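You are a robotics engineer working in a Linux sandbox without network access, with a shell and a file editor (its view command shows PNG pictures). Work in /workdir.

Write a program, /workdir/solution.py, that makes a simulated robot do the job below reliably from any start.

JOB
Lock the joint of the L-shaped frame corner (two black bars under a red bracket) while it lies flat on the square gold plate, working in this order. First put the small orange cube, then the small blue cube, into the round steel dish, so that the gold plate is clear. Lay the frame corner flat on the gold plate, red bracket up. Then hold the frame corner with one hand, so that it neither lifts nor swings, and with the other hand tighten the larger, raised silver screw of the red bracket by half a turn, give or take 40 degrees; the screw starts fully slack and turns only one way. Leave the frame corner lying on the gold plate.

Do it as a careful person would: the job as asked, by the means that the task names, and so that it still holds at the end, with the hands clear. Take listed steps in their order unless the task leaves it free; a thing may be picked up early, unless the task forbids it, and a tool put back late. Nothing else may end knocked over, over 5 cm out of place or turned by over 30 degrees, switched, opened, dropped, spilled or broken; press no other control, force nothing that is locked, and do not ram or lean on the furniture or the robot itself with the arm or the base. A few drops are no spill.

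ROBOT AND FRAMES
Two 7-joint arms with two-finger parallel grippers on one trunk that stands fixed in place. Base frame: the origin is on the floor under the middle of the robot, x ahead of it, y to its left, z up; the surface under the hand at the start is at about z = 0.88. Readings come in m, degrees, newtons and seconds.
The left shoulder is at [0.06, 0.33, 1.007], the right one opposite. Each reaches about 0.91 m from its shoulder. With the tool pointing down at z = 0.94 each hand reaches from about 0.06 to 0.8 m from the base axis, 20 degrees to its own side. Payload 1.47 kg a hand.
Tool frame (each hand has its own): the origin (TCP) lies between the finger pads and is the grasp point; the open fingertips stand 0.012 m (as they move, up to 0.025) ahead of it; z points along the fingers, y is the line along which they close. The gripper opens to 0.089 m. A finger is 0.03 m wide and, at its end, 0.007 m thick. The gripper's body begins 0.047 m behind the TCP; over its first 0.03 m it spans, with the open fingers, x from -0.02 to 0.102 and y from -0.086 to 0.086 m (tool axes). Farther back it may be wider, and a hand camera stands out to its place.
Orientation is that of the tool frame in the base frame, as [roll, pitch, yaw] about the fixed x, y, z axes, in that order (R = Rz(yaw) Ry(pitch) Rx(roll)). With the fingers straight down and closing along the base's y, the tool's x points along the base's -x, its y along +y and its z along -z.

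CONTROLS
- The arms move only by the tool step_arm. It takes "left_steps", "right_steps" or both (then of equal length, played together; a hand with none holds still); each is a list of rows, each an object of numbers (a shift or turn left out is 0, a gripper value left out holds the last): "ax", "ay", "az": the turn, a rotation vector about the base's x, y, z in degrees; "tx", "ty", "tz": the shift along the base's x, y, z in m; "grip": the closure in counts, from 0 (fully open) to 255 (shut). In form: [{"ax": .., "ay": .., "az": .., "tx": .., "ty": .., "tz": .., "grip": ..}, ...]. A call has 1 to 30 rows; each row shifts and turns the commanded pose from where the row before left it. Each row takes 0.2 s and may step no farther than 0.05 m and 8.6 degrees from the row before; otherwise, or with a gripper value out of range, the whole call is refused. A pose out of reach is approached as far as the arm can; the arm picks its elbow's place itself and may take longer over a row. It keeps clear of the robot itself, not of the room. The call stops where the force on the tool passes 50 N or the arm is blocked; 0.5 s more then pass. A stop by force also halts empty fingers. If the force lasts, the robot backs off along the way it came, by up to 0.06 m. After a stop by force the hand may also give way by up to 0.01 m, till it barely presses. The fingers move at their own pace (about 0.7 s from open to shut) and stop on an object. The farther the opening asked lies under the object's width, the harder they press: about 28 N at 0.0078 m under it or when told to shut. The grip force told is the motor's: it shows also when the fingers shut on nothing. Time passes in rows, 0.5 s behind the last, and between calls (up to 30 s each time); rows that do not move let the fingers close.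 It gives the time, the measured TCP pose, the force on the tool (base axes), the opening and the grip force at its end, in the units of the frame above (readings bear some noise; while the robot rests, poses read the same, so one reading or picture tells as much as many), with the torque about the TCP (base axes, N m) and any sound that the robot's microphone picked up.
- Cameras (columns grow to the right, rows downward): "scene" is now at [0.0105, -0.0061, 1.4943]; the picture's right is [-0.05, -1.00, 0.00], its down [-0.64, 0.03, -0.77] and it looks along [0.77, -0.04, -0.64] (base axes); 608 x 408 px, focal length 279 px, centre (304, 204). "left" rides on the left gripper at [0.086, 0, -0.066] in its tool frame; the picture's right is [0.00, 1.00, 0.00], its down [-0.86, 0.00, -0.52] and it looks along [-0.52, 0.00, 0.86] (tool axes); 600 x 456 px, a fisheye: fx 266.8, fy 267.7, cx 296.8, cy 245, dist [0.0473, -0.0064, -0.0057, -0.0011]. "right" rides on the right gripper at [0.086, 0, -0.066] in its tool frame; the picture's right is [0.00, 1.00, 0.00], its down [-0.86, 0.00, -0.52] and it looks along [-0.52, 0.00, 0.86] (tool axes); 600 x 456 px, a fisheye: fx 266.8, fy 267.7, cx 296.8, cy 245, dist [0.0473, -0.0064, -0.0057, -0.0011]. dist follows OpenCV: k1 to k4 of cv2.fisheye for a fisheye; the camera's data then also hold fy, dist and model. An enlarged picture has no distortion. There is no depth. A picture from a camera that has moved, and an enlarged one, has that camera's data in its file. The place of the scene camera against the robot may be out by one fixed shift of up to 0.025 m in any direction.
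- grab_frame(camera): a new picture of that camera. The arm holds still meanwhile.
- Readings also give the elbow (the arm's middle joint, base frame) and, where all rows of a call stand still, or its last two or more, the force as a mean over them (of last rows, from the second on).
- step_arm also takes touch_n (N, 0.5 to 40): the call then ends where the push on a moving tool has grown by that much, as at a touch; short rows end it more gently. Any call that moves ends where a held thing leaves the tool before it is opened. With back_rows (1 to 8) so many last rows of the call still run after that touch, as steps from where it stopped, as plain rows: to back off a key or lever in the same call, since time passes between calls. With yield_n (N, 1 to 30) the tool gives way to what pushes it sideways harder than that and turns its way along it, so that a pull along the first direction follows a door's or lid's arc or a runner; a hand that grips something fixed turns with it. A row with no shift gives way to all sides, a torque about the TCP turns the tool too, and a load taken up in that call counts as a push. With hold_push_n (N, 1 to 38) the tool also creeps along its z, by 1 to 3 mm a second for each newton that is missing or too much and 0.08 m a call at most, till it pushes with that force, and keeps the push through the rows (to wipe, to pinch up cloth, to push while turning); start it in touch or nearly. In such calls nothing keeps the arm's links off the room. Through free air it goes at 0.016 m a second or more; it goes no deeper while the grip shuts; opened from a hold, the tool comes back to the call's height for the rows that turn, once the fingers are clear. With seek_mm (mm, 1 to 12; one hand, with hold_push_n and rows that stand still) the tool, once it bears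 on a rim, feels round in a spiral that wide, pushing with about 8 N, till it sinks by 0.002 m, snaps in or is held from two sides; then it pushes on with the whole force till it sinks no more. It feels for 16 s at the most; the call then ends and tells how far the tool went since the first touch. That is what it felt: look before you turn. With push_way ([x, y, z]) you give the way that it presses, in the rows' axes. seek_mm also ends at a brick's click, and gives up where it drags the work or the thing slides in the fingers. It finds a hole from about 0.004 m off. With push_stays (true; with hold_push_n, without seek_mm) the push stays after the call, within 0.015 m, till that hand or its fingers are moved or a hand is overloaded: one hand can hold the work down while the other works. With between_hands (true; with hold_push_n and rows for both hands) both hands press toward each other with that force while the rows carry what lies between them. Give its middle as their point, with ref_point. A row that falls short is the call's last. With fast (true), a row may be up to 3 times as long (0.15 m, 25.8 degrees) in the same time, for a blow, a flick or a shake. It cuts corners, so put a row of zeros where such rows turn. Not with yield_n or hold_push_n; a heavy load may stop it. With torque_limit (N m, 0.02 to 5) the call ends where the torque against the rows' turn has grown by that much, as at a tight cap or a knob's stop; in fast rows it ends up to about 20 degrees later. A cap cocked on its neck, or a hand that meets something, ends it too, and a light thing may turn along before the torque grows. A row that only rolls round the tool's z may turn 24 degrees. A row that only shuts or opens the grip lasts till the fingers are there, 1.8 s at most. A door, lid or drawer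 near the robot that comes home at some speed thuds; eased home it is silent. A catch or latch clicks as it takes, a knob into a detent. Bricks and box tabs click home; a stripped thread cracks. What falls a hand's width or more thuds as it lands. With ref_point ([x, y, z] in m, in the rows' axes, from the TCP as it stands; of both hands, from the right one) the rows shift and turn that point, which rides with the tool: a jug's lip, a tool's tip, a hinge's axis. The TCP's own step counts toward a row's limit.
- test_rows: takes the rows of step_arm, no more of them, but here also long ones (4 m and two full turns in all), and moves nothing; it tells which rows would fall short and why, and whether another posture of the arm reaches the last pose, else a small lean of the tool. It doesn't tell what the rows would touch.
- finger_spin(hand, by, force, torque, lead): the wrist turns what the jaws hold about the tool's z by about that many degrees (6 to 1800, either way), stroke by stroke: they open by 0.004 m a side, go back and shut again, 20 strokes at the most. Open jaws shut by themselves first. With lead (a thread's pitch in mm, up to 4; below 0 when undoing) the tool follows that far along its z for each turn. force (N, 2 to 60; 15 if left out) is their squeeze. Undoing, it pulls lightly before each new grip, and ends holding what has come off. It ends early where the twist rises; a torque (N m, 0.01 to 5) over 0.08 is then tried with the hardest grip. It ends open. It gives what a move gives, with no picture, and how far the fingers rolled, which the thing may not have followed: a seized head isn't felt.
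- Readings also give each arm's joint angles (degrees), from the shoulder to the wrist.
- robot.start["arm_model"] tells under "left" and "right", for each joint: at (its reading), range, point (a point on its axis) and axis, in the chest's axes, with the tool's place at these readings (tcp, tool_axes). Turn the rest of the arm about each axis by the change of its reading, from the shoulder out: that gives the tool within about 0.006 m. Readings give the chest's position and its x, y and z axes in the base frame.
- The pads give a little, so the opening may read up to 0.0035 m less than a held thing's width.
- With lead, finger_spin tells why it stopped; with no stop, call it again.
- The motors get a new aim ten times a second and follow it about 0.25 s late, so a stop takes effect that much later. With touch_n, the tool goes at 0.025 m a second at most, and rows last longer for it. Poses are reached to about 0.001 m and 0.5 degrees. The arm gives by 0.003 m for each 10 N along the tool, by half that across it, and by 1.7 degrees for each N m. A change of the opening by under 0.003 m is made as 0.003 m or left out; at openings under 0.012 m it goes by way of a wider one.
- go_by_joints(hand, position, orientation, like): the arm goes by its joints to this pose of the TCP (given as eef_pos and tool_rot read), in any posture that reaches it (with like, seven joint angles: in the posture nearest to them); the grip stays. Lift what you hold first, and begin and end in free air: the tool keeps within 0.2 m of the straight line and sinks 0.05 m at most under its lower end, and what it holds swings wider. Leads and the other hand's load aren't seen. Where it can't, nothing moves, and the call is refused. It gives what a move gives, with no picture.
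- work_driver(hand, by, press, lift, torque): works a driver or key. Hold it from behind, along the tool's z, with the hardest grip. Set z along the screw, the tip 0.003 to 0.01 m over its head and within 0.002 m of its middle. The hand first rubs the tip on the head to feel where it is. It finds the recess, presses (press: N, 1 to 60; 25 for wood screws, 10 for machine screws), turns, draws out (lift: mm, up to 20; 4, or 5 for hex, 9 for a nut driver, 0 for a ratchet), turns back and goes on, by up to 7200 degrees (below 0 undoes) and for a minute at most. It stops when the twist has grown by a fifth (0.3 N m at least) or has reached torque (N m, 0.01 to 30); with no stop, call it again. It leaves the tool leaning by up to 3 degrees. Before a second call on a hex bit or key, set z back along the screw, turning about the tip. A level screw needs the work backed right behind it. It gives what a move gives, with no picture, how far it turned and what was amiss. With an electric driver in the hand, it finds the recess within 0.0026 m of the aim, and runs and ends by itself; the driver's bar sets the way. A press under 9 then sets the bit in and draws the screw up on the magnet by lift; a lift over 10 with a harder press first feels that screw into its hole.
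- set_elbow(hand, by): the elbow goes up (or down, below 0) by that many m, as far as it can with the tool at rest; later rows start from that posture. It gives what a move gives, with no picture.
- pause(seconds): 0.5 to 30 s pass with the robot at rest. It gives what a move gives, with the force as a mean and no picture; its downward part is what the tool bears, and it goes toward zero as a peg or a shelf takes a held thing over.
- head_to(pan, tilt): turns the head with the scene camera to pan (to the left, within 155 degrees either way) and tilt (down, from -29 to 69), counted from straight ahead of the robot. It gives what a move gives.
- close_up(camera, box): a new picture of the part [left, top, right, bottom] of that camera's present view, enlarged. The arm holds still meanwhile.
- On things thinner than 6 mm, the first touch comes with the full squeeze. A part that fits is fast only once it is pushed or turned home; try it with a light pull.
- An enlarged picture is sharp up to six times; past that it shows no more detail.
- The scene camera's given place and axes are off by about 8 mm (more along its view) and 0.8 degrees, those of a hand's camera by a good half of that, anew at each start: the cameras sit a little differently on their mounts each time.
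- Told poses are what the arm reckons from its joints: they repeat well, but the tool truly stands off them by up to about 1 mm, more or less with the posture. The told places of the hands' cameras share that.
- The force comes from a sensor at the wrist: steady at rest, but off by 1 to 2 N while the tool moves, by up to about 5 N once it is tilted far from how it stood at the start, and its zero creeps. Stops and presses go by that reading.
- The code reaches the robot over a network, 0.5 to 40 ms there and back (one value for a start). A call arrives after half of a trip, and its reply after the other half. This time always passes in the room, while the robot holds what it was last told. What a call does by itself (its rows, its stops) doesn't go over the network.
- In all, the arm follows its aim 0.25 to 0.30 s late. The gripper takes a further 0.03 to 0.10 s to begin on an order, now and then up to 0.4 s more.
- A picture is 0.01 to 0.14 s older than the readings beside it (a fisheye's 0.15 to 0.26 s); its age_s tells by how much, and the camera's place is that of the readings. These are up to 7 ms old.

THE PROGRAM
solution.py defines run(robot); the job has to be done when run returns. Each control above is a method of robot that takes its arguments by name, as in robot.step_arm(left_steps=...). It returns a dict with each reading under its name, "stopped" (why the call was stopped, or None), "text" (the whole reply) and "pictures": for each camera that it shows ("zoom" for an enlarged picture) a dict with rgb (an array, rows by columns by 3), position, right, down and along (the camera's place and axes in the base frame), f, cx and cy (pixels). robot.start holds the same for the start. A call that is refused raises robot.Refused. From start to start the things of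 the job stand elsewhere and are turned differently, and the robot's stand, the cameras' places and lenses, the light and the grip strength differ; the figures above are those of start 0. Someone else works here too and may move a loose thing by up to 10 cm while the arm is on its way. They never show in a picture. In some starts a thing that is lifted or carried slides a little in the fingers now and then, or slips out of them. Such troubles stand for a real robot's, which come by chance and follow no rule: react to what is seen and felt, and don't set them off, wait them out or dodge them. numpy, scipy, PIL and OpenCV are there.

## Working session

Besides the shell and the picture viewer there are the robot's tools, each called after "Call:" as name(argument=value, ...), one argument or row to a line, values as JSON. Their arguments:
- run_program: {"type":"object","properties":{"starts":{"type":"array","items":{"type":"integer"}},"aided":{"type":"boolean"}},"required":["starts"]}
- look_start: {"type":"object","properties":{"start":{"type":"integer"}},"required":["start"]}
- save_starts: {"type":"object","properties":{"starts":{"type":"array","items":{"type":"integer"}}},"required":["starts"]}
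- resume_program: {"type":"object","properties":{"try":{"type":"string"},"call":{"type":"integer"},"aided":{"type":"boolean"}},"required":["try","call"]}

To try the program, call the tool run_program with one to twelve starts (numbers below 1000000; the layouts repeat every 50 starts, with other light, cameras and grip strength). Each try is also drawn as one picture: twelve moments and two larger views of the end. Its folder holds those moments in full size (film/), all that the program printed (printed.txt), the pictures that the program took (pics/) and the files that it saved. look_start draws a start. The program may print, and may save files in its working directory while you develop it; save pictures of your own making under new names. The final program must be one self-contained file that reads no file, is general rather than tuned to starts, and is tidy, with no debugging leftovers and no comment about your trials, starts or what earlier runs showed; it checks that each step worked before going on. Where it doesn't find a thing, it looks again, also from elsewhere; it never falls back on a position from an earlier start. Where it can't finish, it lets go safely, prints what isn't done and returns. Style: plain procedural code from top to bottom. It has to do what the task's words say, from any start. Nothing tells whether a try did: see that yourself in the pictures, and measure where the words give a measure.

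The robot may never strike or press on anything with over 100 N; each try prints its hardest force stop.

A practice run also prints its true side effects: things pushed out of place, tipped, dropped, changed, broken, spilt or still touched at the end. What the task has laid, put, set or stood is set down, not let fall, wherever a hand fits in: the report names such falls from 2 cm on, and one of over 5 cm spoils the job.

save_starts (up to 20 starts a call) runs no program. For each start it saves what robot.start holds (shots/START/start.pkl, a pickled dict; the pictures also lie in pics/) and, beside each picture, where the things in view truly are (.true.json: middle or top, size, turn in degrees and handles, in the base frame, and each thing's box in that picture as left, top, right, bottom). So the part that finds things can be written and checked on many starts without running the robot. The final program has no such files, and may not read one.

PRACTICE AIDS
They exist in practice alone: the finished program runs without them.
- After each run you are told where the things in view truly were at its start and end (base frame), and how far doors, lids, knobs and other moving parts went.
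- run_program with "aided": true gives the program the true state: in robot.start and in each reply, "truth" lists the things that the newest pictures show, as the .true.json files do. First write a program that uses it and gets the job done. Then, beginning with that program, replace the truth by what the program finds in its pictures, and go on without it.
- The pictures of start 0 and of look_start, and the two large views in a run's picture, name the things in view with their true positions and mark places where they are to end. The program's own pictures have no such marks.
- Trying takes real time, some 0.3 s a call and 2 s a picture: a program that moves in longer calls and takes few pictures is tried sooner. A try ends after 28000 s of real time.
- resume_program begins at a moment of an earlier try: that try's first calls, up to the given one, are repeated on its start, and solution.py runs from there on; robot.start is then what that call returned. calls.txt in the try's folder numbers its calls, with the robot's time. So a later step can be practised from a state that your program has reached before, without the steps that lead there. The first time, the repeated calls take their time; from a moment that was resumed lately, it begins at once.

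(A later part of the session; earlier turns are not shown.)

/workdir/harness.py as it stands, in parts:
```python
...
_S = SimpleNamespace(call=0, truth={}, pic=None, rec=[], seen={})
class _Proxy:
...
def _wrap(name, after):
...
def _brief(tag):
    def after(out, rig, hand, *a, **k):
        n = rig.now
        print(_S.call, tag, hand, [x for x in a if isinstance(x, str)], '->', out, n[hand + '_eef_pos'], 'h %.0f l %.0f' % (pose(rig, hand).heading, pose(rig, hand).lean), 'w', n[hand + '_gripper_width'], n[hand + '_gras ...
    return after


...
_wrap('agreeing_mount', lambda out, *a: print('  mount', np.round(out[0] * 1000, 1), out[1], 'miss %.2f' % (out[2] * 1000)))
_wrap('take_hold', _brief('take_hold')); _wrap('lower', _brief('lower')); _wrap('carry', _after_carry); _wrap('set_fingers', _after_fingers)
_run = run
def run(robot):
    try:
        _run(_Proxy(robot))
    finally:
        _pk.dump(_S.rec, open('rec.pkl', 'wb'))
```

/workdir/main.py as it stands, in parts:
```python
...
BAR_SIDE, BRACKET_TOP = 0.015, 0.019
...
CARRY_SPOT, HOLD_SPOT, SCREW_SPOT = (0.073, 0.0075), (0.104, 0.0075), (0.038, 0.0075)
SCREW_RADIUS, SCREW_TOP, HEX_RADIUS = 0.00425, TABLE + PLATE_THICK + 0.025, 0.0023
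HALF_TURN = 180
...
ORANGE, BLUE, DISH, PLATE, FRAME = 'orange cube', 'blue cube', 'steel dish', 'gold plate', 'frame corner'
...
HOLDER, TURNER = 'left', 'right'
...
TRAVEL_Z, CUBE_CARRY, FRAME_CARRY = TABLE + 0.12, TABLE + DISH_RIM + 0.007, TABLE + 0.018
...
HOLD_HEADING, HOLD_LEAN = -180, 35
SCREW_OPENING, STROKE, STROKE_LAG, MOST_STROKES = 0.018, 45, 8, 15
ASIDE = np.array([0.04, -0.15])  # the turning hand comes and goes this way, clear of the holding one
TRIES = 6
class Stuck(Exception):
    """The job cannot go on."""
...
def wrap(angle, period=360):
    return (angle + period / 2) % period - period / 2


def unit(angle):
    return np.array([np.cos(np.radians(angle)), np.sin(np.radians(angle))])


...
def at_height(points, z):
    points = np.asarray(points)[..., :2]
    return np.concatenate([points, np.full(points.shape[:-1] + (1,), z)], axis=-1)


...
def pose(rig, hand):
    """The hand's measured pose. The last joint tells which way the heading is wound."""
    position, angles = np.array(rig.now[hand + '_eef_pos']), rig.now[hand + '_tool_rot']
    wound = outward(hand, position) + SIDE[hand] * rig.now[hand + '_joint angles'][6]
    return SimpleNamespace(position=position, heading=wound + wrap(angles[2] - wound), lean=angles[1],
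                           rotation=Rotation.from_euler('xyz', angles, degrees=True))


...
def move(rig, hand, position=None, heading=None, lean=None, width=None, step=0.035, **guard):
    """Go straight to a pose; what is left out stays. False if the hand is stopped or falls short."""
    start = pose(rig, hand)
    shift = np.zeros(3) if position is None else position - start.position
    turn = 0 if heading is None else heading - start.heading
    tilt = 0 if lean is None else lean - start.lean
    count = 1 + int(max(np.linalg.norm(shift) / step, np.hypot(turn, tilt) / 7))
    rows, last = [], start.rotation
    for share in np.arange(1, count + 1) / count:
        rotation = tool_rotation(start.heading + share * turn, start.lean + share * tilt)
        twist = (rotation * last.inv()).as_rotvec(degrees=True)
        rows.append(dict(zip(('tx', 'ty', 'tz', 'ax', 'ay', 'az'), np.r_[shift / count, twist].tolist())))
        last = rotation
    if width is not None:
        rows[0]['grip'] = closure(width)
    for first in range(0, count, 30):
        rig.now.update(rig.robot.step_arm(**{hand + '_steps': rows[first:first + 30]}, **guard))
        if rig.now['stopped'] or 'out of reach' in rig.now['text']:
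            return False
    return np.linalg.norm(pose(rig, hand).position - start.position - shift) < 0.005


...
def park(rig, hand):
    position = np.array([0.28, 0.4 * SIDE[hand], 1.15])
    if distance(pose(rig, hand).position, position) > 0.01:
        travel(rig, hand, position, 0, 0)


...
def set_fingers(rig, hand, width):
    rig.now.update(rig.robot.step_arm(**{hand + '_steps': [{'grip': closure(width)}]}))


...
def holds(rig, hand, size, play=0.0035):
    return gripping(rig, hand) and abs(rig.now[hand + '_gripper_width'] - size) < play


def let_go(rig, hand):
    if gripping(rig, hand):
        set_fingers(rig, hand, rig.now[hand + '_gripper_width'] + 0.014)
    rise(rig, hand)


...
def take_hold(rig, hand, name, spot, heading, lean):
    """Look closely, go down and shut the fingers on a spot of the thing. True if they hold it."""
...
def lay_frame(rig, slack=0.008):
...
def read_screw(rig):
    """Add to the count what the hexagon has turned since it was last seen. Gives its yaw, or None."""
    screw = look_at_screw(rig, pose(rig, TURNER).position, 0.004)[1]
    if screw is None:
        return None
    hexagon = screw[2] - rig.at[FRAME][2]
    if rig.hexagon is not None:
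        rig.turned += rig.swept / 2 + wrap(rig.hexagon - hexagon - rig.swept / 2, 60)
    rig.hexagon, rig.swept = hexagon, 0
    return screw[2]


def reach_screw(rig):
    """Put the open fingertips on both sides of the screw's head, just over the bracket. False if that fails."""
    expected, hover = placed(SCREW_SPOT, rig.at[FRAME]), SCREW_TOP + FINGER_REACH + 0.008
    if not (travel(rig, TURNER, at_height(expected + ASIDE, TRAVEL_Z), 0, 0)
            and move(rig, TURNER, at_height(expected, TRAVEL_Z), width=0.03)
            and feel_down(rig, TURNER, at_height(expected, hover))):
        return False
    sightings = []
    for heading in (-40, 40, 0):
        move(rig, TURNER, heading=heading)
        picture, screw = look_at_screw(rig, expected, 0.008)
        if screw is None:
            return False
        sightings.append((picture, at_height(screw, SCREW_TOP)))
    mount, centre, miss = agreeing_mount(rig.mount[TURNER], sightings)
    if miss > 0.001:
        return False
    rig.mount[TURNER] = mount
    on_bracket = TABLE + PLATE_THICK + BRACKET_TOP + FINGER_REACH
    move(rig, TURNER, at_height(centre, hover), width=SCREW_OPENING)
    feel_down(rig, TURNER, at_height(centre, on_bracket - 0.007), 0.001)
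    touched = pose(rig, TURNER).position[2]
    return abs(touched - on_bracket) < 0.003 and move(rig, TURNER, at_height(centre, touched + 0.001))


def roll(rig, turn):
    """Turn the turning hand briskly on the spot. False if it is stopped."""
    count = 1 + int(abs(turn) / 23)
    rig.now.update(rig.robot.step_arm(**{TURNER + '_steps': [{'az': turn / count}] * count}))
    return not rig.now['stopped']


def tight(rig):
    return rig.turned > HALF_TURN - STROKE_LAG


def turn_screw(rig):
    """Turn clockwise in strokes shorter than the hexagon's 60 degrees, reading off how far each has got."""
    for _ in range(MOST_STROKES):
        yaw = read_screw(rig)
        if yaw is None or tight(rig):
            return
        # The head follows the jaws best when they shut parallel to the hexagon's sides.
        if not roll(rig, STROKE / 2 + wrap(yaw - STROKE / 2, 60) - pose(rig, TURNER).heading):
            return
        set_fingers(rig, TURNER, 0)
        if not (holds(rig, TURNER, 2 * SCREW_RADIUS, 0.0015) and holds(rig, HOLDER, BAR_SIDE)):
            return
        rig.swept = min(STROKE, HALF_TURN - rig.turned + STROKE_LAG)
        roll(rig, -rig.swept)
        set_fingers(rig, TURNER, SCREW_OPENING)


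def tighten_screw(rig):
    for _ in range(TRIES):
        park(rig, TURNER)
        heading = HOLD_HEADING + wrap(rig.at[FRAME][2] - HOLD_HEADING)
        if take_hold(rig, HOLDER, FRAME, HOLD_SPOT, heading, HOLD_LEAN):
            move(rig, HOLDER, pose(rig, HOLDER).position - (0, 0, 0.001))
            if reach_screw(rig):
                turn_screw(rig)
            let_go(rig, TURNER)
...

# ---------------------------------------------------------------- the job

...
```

Call:
resume_program(
  try="021_start4",
  call=142,
  aided=true,
)

```text
start 4: the program ran to its end; ended at 393 s after 131 calls; force stops 0; side effects: frame corner is still touched; picture: runs/027_start4/film.png
truly, at the start (base frame, m): orange test cube middle [0.47, -0.03, 0.891], turned -90.0 degrees; steel parts dish middle [0.631, -0.03, 0.901], turned 136.0 degrees; blue test cube middle [0.43, 0.03, 0.891], turned -90.0 degrees; frame corner middle [0.428, -0.234, 0.889], turned 21.0 degrees; gold build plate top [0.45, 0.0, 0.881], turned -90.0 degrees; frame corner screw middle [0.418, -0.271, 0.902], turned to -0.0 degrees (shut 0.0, open 1440.0); gold build plate middle [0.45, 0.0, 0.881], turned -90.0 degrees; spares case latch middle [0.606, -0.33, 0.965], slid to 0.0 (shut 0.0, open 0.026); spares case lid middle [0.666, -0.373, 0.977], turned to -0.0 degrees (shut 0.0, open 96.0)
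truly, at the end (base frame, m): steel parts dish middle [0.631, -0.03, 0.901], turned 136.0 degrees; blue test cube middle [0.611, -0.04, 0.904], turned -62.0 degrees; frame corner middle [0.45, -0.002, 0.891], turned 180.0 degrees; gold build plate top [0.451, 0.0, 0.881], turned -90.0 degrees; frame corner screw middle [0.472, 0.029, 0.903], turned to 502.6 degrees (shut 0.0, open 1440.0); gold build plate middle [0.451, 0.0, 0.881], turned -90.0 degrees; spares case latch middle [0.606, -0.33, 0.965], slid to 0.0 (shut 0.0, open 0.026); filament dryer cord middle [0.859, 0.091, 0.891]; glass wash jar middle [0.59, 0.42, 0.925], turned -90.0 degrees; filament dryer dial middle [0.804, 0.28, 0.923], turned to 0.0 degrees (shut 0.0, open 180.0); spares case middle [0.664, -0.371, 0.924], turned -125.0 degrees; spares case lid middle [0.666, -0.373, 0.977], turned to -0.0 degrees (shut 0.0, open 96.0); filament dryer plug middle [0.912, 0.12, 0.925], turned 0.0 degrees
truly, parts that move: frame corner screw turns from 0 (shut) to 1440 (open) degrees: -0 at the start, -0 to 502.6 on the way, 502.6 at the end; spares case latch slides from 0 (shut) to 26 (open) mm: 0 at the start, 0 to 0 on the way, 0 at the end; spares case lid turns from 0 (shut) to 96 (open) degrees: -0 at the start, -0 to -0 on the way, -0 at the end; filament dryer dial turns from 0 (shut) to 180 (open) degrees: 0 at the start, 0 to 0 on the way, 0 at the end
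A ['25.3 (z 0.9266)', '20.6 (z 0.9268)', '22.7 (z 0.9266)']
B ['26.3 (z 0.9266)', '14.0 (z 0.9268)', '30.6 (z 0.9268)']
I ['25.4 (z 0.9266)', '23.9 (z 0.9270)', '22.5 (z 0.9268)']
I2 ['13.5 (z 0.9269)', '21.0 (z 0.9269)', '24.1 (z 0.9269)']
I3 ['18.7 (z 0.9269)', '29.3 (z 0.9270)', '27.5 (z 0.9268)']
W ['21.6 (z 0.9270)', '20.6 (z 0.9265)', '19.1 (z 0.9269)']
R ['13.4 (z 0.9266)', '13.9 (z 0.9268)', '7.7 (z 0.9268)']
dt 1.400000000000034
dt 1.5
dt 1.6999999999999886
G ['29.3 (z 0.9266)', '24.4 (z 0.9268)', '1.4 (z 0.9271)']
dt 5.899999999999977 [179.7, -0.5, -6.7]
dt 6.199999999999989 [-180.0, -0.5, -8.8]
dt 5.900000000000034 [-179.8, -0.6, -10.6]
H ['2.0 (z 0.9272)', '1.6 (z 0.9272)', '2.2 (z 0.9272)']
```

```bash
cd /workdir && cat > exp3.py <<'EOF'

def run(robot):
    rig = SimpleNamespace(robot=robot, now=dict(robot.start), at={}, mount={}, turned=0)
    rig.now.update(robot.pause(seconds=0.5))
    def ang():
        r=robot.grab_frame(camera='right')
        return [t['now'] for t in r['truth'] if t['name']=='frame corner screw'][0]
    def st(rows,**kw): rig.now.update(robot.step_arm(right_steps=rows, **kw))
    def shut(): set_fingers(rig,'right',0)
    head=np.array([0.4718,0.0299,0.9036])
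    def goto(h,lean=0,cant=0,dx=0,dy=0,dz=0):
        R=Rotation.from_euler('xyz',[180+cant,lean,h],degrees=True)
        low=0.011*abs(np.sin(np.radians(lean)))
        pos=head+(0,0,dz+low)-R.apply([dx,dy,0.023])
        for k in range(2):
            s=pose(rig,'right'); tw=(R*s.rotation.inv()).as_rotvec(degrees=True); sh=pos-s.position
            n=1+int(np.linalg.norm(tw)/8)
            st([dict(zip(('tx','ty','tz','ax','ay','az'),(np.r_[sh,tw]/n).tolist()))]*n)
    def stroke(extra={}):
        st([dict(az=-24,**extra)]*2,fast=True,ref_point=(head-pose(rig,'right').position).tolist())
    a=ang()
    for name,kw,ex in (('base',{},{}),('dx5',dict(dx=0.005),{}),('dx9',dict(dx=0.009),{}),('dx-9',dict(dx=-0.009),{}),('dy2',dict(dy=0.002),{}),('cant3',dict(cant=3,dz=0.0003),{}),('cant6',dict(cant=6,dz=0.0008),{}),
                    ('lean8',dict(lean=8,dx=0.005),{}),('dz1',dict(dz=0.001),{}),('dz-1',dict(dz=-0.001),{}),('base',{},{})):
      out=[]
      for k in range(3):
        goto(24+wrap(55-a-24,60),**kw)
        shut(); stroke(ex)
        b=ang(); out.append('%.1f (z %.4f w %.4f)'%(b-a,rig.now['right_eef_pos'][2],rig.now['right_gripper_width'])); a=b
        set_fingers(rig,'right',0.018)
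      print(name,out)
EOF
cat main.py exp3.py > solution.py
```

```text
(no output)
```

Call:
resume_program(
  try="021_start4",
  call=142,
  aided=true,
)

```text
start 4: the program ran to its end; ended at 435 s after 200 calls; force stops 0; side effects: frame corner is still touched; picture: runs/028_start4/film.png
truly, at the start (base frame, m): orange test cube middle [0.47, -0.03, 0.891], turned -90.0 degrees; steel parts dish middle [0.631, -0.03, 0.901], turned 136.0 degrees; blue test cube middle [0.43, 0.03, 0.891], turned -90.0 degrees; frame corner middle [0.428, -0.234, 0.889], turned 21.0 degrees; gold build plate top [0.45, 0.0, 0.881], turned -90.0 degrees; frame corner screw middle [0.418, -0.271, 0.902], turned to -0.0 degrees (shut 0.0, open 1440.0); gold build plate middle [0.45, 0.0, 0.881], turned -90.0 degrees; spares case latch middle [0.606, -0.33, 0.965], slid to 0.0 (shut 0.0, open 0.026); spares case lid middle [0.666, -0.373, 0.977], turned to -0.0 degrees (shut 0.0, open 96.0)
truly, at the end (base frame, m): steel parts dish middle [0.631, -0.03, 0.901], turned 136.0 degrees; blue test cube middle [0.611, -0.04, 0.904], turned -62.0 degrees; frame corner middle [0.451, -0.002, 0.891], turned -180.0 degrees; gold build plate top [0.451, 0.0, 0.881], turned -90.0 degrees; frame corner screw middle [0.473, 0.03, 0.903], turned to 540.3 degrees (shut 0.0, open 1440.0); gold build plate middle [0.451, 0.0, 0.881], turned -90.0 degrees; spares case latch middle [0.606, -0.33, 0.965], slid to 0.0 (shut 0.0, open 0.026); filament dryer cord middle [0.859, 0.091, 0.891]; glass wash jar middle [0.59, 0.42, 0.925], turned -90.0 degrees; filament dryer dial middle [0.804, 0.28, 0.923], turned to 0.0 degrees (shut 0.0, open 180.0); spares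 case middle [0.664, -0.371, 0.924], turned -125.0 degrees; filament dryer plug middle [0.912, 0.12, 0.925], turned 0.0 degrees; spares case lid middle [0.666, -0.373, 0.977], turned to -0.0 degrees (shut 0.0, open 96.0)
truly, parts that move: frame corner screw turns from 0 (shut) to 1440 (open) degrees: -0 at the start, -0 to 540.3 on the way, 540.3 at the end; spares case latch slides from 0 (shut) to 26 (open) mm: 0 at the start, 0 to 0 on the way, 0 at the end; spares case lid turns from 0 (shut) to 96 (open) degrees: -0 at the start, -0 to -0 on the way, -0 at the end; filament dryer dial turns from 0 (shut) to 180 (open) degrees: 0 at the start, 0 to 0 on the way, 0 at the end
base ['24.6 (z 0.9268 w 0.0084)', '21.5 (z 0.9269 w 0.0084)', '21.3 (z 0.9267 w 0.0084)']
dx5 ['21.8 (z 0.9269 w 0.0084)', '27.6 (z 0.9267 w 0.0084)', '28.2 (z 0.9265 w 0.0084)']
dx9 ['24.1 (z 0.9265 w 0.0084)', '21.5 (z 0.9270 w 0.0084)', '15.8 (z 0.9269 w 0.0084)']
dx-9 ['20.6 (z 0.9264 w 0.0084)', '11.6 (z 0.9269 w 0.0084)', '22.0 (z 0.9264 w 0.0084)']
dy2 ['17.9 (z 0.9270 w 0.0084)', '18.9 (z 0.9266 w 0.0084)', '8.8 (z 0.9271 w 0.0084)']
cant3 ['7.3 (z 0.9270 w 0.0087)', '12.9 (z 0.9265 w 0.0084)', '8.0 (z 0.9268 w 0.0087)']
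cant6 ['9.0 (z 0.9274 w 0.0087)', '7.0 (z 0.9272 w 0.0087)', '10.9 (z 0.9272 w 0.0087)']
lean8 ['7.4 (z 0.9285 w 0.0084)', '6.5 (z 0.9288 w 0.0084)', '8.4 (z 0.9282 w 0.0084)']
dz1 ['15.5 (z 0.9272 w 0.0084)', '10.3 (z 0.9276 w 0.0084)', '7.7 (z 0.9272 w 0.0084)']
dz-1 ['18.2 (z 0.9261 w 0.0084)', '20.3 (z 0.9261 w 0.0084)', '20.0 (z 0.9259 w 0.0084)']
base ['26.1 (z 0.9265 w 0.0084)', '24.1 (z 0.9269 w 0.0084)', '14.5 (z 0.9270 w 0.0084)']
```

```bash
cd /workdir && cat > exp3.py <<'EOF'

def run(robot):
    rig = SimpleNamespace(robot=robot, now=dict(robot.start), at={}, mount={}, turned=0)
    rig.now.update(robot.pause(seconds=0.5))
    def ang():
        r=robot.grab_frame(camera='right')
        return [t['now'] for t in r['truth'] if t['name']=='frame corner screw'][0]
    def st(rows,**kw): rig.now.update(robot.step_arm(right_steps=rows, **kw))
    a=ang()
    for name,dz,cant,phi in (('base',0,0,55),('-.4',-0.0004,0,55),('-.8',-0.0004,0,55),('-1.8',-0.001,0,55),('-.4',0.0014,0,55),('cant1',0,1,55),('cant-1',0,-2,55)):
      out=[];zs=[]
      for k in range(8):
        h=24+wrap(phi-a-24,60); p=pose(rig,'right')
        R=Rotation.from_euler('z',h-p.heading,degrees=True)
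        st([{'az':(h-p.heading)/5,'tz':dz/5}]*5); dz=0
        if name.startswith('cant'):
            c=1 if name=='cant1' else -1
            ax=c*unit(h); st([{'ax':ax[0],'ay':ax[1]}],ref_point=[0,0,-0.023])
        set_fingers(rig,'right',0); z0=rig.now['right_eef_pos'][2]
        st([{'az':-23.7}]*2)
        b=ang(); out.append(b-a); zs.append((z0,rig.now['right_eef_pos'][2],rig.now['right_wrist_force'][2])); a=b
        set_fingers(rig,'right',0.018)
        if name.startswith('cant'):
            ax=-c*unit(h-47.4); st([{'ax':ax[0],'ay':ax[1]}],ref_point=[0,0,-0.023])
      print(name,'%.1f'%np.mean(out),np.round(out),np.round(np.mean(zs,axis=0),4))
EOF
cat main.py exp3.py > solution.py
```

```text
(no output)
```

Call:
resume_program(
  try="021_start4",
  call=142,
  aided=true,
)

```text
start 4: the program ran to its end; ended at 529 s after 314 calls; force stops 0; side effects: frame corner is still touched; picture: runs/029_start4/film.png
truly, at the start (base frame, m): orange test cube middle [0.47, -0.03, 0.891], turned -90.0 degrees; steel parts dish middle [0.631, -0.03, 0.901], turned 136.0 degrees; blue test cube middle [0.43, 0.03, 0.891], turned -90.0 degrees; frame corner middle [0.428, -0.234, 0.889], turned 21.0 degrees; gold build plate top [0.45, 0.0, 0.881], turned -90.0 degrees; frame corner screw middle [0.418, -0.271, 0.902], turned to -0.0 degrees (shut 0.0, open 1440.0); gold build plate middle [0.45, 0.0, 0.881], turned -90.0 degrees; spares case latch middle [0.606, -0.33, 0.965], slid to 0.0 (shut 0.0, open 0.026); spares case lid middle [0.666, -0.373, 0.977], turned to -0.0 degrees (shut 0.0, open 96.0)
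truly, at the end (base frame, m): steel parts dish middle [0.631, -0.03, 0.901], turned 136.0 degrees; blue test cube middle [0.611, -0.04, 0.904], turned -62.0 degrees; frame corner middle [0.451, -0.002, 0.891], turned 180.0 degrees; gold build plate top [0.451, 0.0, 0.881], turned -90.0 degrees; frame corner screw middle [0.473, 0.03, 0.903], turned to 1094.9 degrees (shut 0.0, open 1440.0); gold build plate middle [0.451, 0.0, 0.881], turned -90.0 degrees; spares case latch middle [0.606, -0.33, 0.965], slid to 0.0 (shut 0.0, open 0.026); filament dryer cord middle [0.859, 0.091, 0.891]; glass wash jar middle [0.59, 0.42, 0.925], turned -90.0 degrees; filament dryer dial middle [0.804, 0.28, 0.923], turned to 0.0 degrees (shut 0.0, open 180.0); spares case middle [0.664, -0.371, 0.924], turned -125.0 degrees; filament dryer plug middle [0.912, 0.12, 0.925], turned 0.0 degrees; spares case lid middle [0.666, -0.373, 0.977], turned to -0.0 degrees (shut 0.0, open 96.0)
truly, parts that move: frame corner screw turns from 0 (shut) to 1440 (open) degrees: -0 at the start, -0 to 1094.9 on the way, 1094.9 at the end; spares case latch slides from 0 (shut) to 26 (open) mm: 0 at the start, 0 to 0 on the way, 0 at the end; spares case lid turns from 0 (shut) to 96 (open) degrees: -0 at the start, -0 to -0 on the way, -0 at the end; filament dryer dial turns from 0 (shut) to 180 (open) degrees: 0 at the start, 0 to 0 on the way, 0 at the end
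base 24.3 [24. 22. 25. 25. 22. 27. 26. 24.] [0.9265 0.9268 0.075 ]
-.4 22.2 [22. 22. 21. 21. 26. 28. 24. 14.] [0.926  0.9264 0.5   ]
-.8 16.7 [15. 13. 12. 15. 24. 21. 16. 18.] [0.9257 0.9261 1.575 ]
-1.8 12.9 [12.  5.  4. 31. 17. 14.  7. 13.] [0.9254 0.9255 3.5375]
-.4 20.6 [11. 26. 26. 17. 21. 24. 24. 17.] [0.926  0.9264 0.875 ]
cant1 19.5 [15. 25. 20. 19. 23. 26. 12. 15.] [0.926  0.9263 0.6875]
cant-1 20.7 [17. 14. 25. 21. 24. 22. 19. 24.] [0.9259 0.9262 0.3625]
```

```bash
cd /workdir && python3 - <<'EOF'
s=open('main.py').read()
a=s.index("    touched = pose(rig, TURNER).position[2]\n")
b=s.index("# ---------------------------------------------------------------- the job")
new='''    touched = pose(rig, TURNER).position[2]
    station = at_height(centre, touched + 0.0009)
    return station if abs(touched - on_bracket) < 0.003 and move(rig, TURNER, station) else None


def tight(rig, play):
    return rig.turned > HALF_TURN - play


def turn_screw(rig, station):
    """Turn clockwise in strokes shorter than the hexagon's 60 degrees, reading off how far each has got.

    The smooth head follows best in a brisk stroke that begins with the jaws nearly parallel to the
    hexagon's sides.
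    """
    for _ in range(MOST_STROKES):
        yaw = read_screw(rig)
        if yaw is None or tight(rig, 10):
            return
        heading = ROLL_STEP + wrap(yaw - GRIP_SKEW - ROLL_STEP, 60)
        if not move(rig, TURNER, (pose(rig, TURNER).position + station) / 2, heading, 0):
            return
        set_fingers(rig, TURNER, 0)
        if not (holds(rig, TURNER, 2 * SCREW_RADIUS, 0.0015) and holds(rig, HOLDER, BAR_SIDE)):
            return
        rows = [{'az': -ROLL_STEP}] * (1 if tight(rig, 30) else 2)
        rig.now.update(rig.robot.step_arm(**{TURNER + '_steps': rows}))
        rig.swept = ROLL_STEP * len(rows)
        set_fingers(rig, TURNER, SCREW_OPENING)


def tighten_screw(rig):
    for _ in range(TRIES):
        park(rig, TURNER)
        heading = HOLD_HEADING + wrap(rig.at[FRAME][2] - HOLD_HEADING)
        if take_hold(rig, HOLDER, FRAME, HOLD_SPOT, heading, HOLD_LEAN):
            move(rig, HOLDER, pose(rig, HOLDER).position - (0, 0, 0.001))
            station = reach_screw(rig)
            if station is not None:
                turn_screw(rig, station)
            let_go(rig, TURNER)
            move(rig, TURNER, at_height(rig.at[FRAME][:2] + ASIDE, TRAVEL_Z), 0)
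            park(rig, TURNER)
            let_go(rig, HOLDER)
        if tight(rig, 20):
            return
        lay_frame(rig)
    raise Stuck(f'the screw has turned by {rig.turned:.0f} degrees only')


'''
s=s[:a]+new+s[b:]
a=s.index("def reach_screw(rig):"); b=s.index("    touched = pose(rig, TURNER).position[2]\n")
s=s[:a]+s[a:b].replace("return False","return None").replace("just over the bracket. False if that fails.","just over the bracket. Gives that position, or None.")+s[b:]
s=s.replace("SCREW_OPENING, STROKE, STROKE_LAG, MOST_STROKES = 0.018, 45, 8, 15","SCREW_OPENING, GRIP_SKEW, ROLL_STEP, MOST_STROKES = 0.018, 4.5, 23.5, 30")
open('main.py','w').write(s)
h=open('harness.py').read()
h=h.replace("_wrap('take_hold', _brief('take_hold'));","_wrap('reach_screw', lambda out, rig: print(_S.call, 'station', out, rig.now['right_eef_pos']))\n_wrap('take_hold', _brief('take_hold'));")
h=h.replace('''    finally:
''','''    finally:
        print('\\n'.join(['.' * 100] * 0), end='')
''') if False else h
# print only to a log file, keep the tool's reply short
h=h.replace('''def run(robot):
    try:
        _run(_Proxy(robot))
    finally:
''','''def run(robot):
    import contextlib, io
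    log = io.StringIO()
    try:
        with contextlib.redirect_stdout(log):
            _run(_Proxy(robot))
    finally:
        open('log.txt', 'w').write(log.getvalue())
        print('\\n'.join(l[:130] for l in log.getvalue().split('\\n') if l.startswith(('Done', 'Stopped')) or ('!!' in l and 'carry' not in l)))
''')
open('harness.py','w').write(h)
EOF
cat main.py harness.py > solution.py; cat > st.py <<'EOF'
import sys,re,glob,os
for d in sys.argv[1:]:
    L=open(d+'/log.txt').read().split('\n')
    tr=[float(re.search(r'true (-?[\d.]+)',l).group(1)) for l in L if 'zoom screw' in l and 'true' in l]
    st=[l for l in L if ' station ' in l]
    g=[l for l in L if ' fingers ' in l and re.search(r'\] 0\.00\d',l)]
    F=[float(re.search(r'\] 0\.00\d+ ([\d.]+)',l).group(1)) for l in g]
    z=[float(re.search(r'\[[^\]]*, ([\d.]+)\]',l).group(1)) for l in g]
    z0=float(re.findall(r'[\d.]+',st[0].split('station')[1])[2]) if st and 'None' not in st[0] else 0
    steps=[round(b-a) for a,b in zip(tr[3:],tr[4:])]
    print(os.path.basename(d),'N %.0f'%(sum(F)/max(1,len(F))),'steps',steps,'end',tr[-1] if tr else None,'dz',[round((v-z0)*1e4) for v in z],'stations',len(st),'NONE',sum('NONE' in l for l in L))
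EOF
```

```text
(no output)
```

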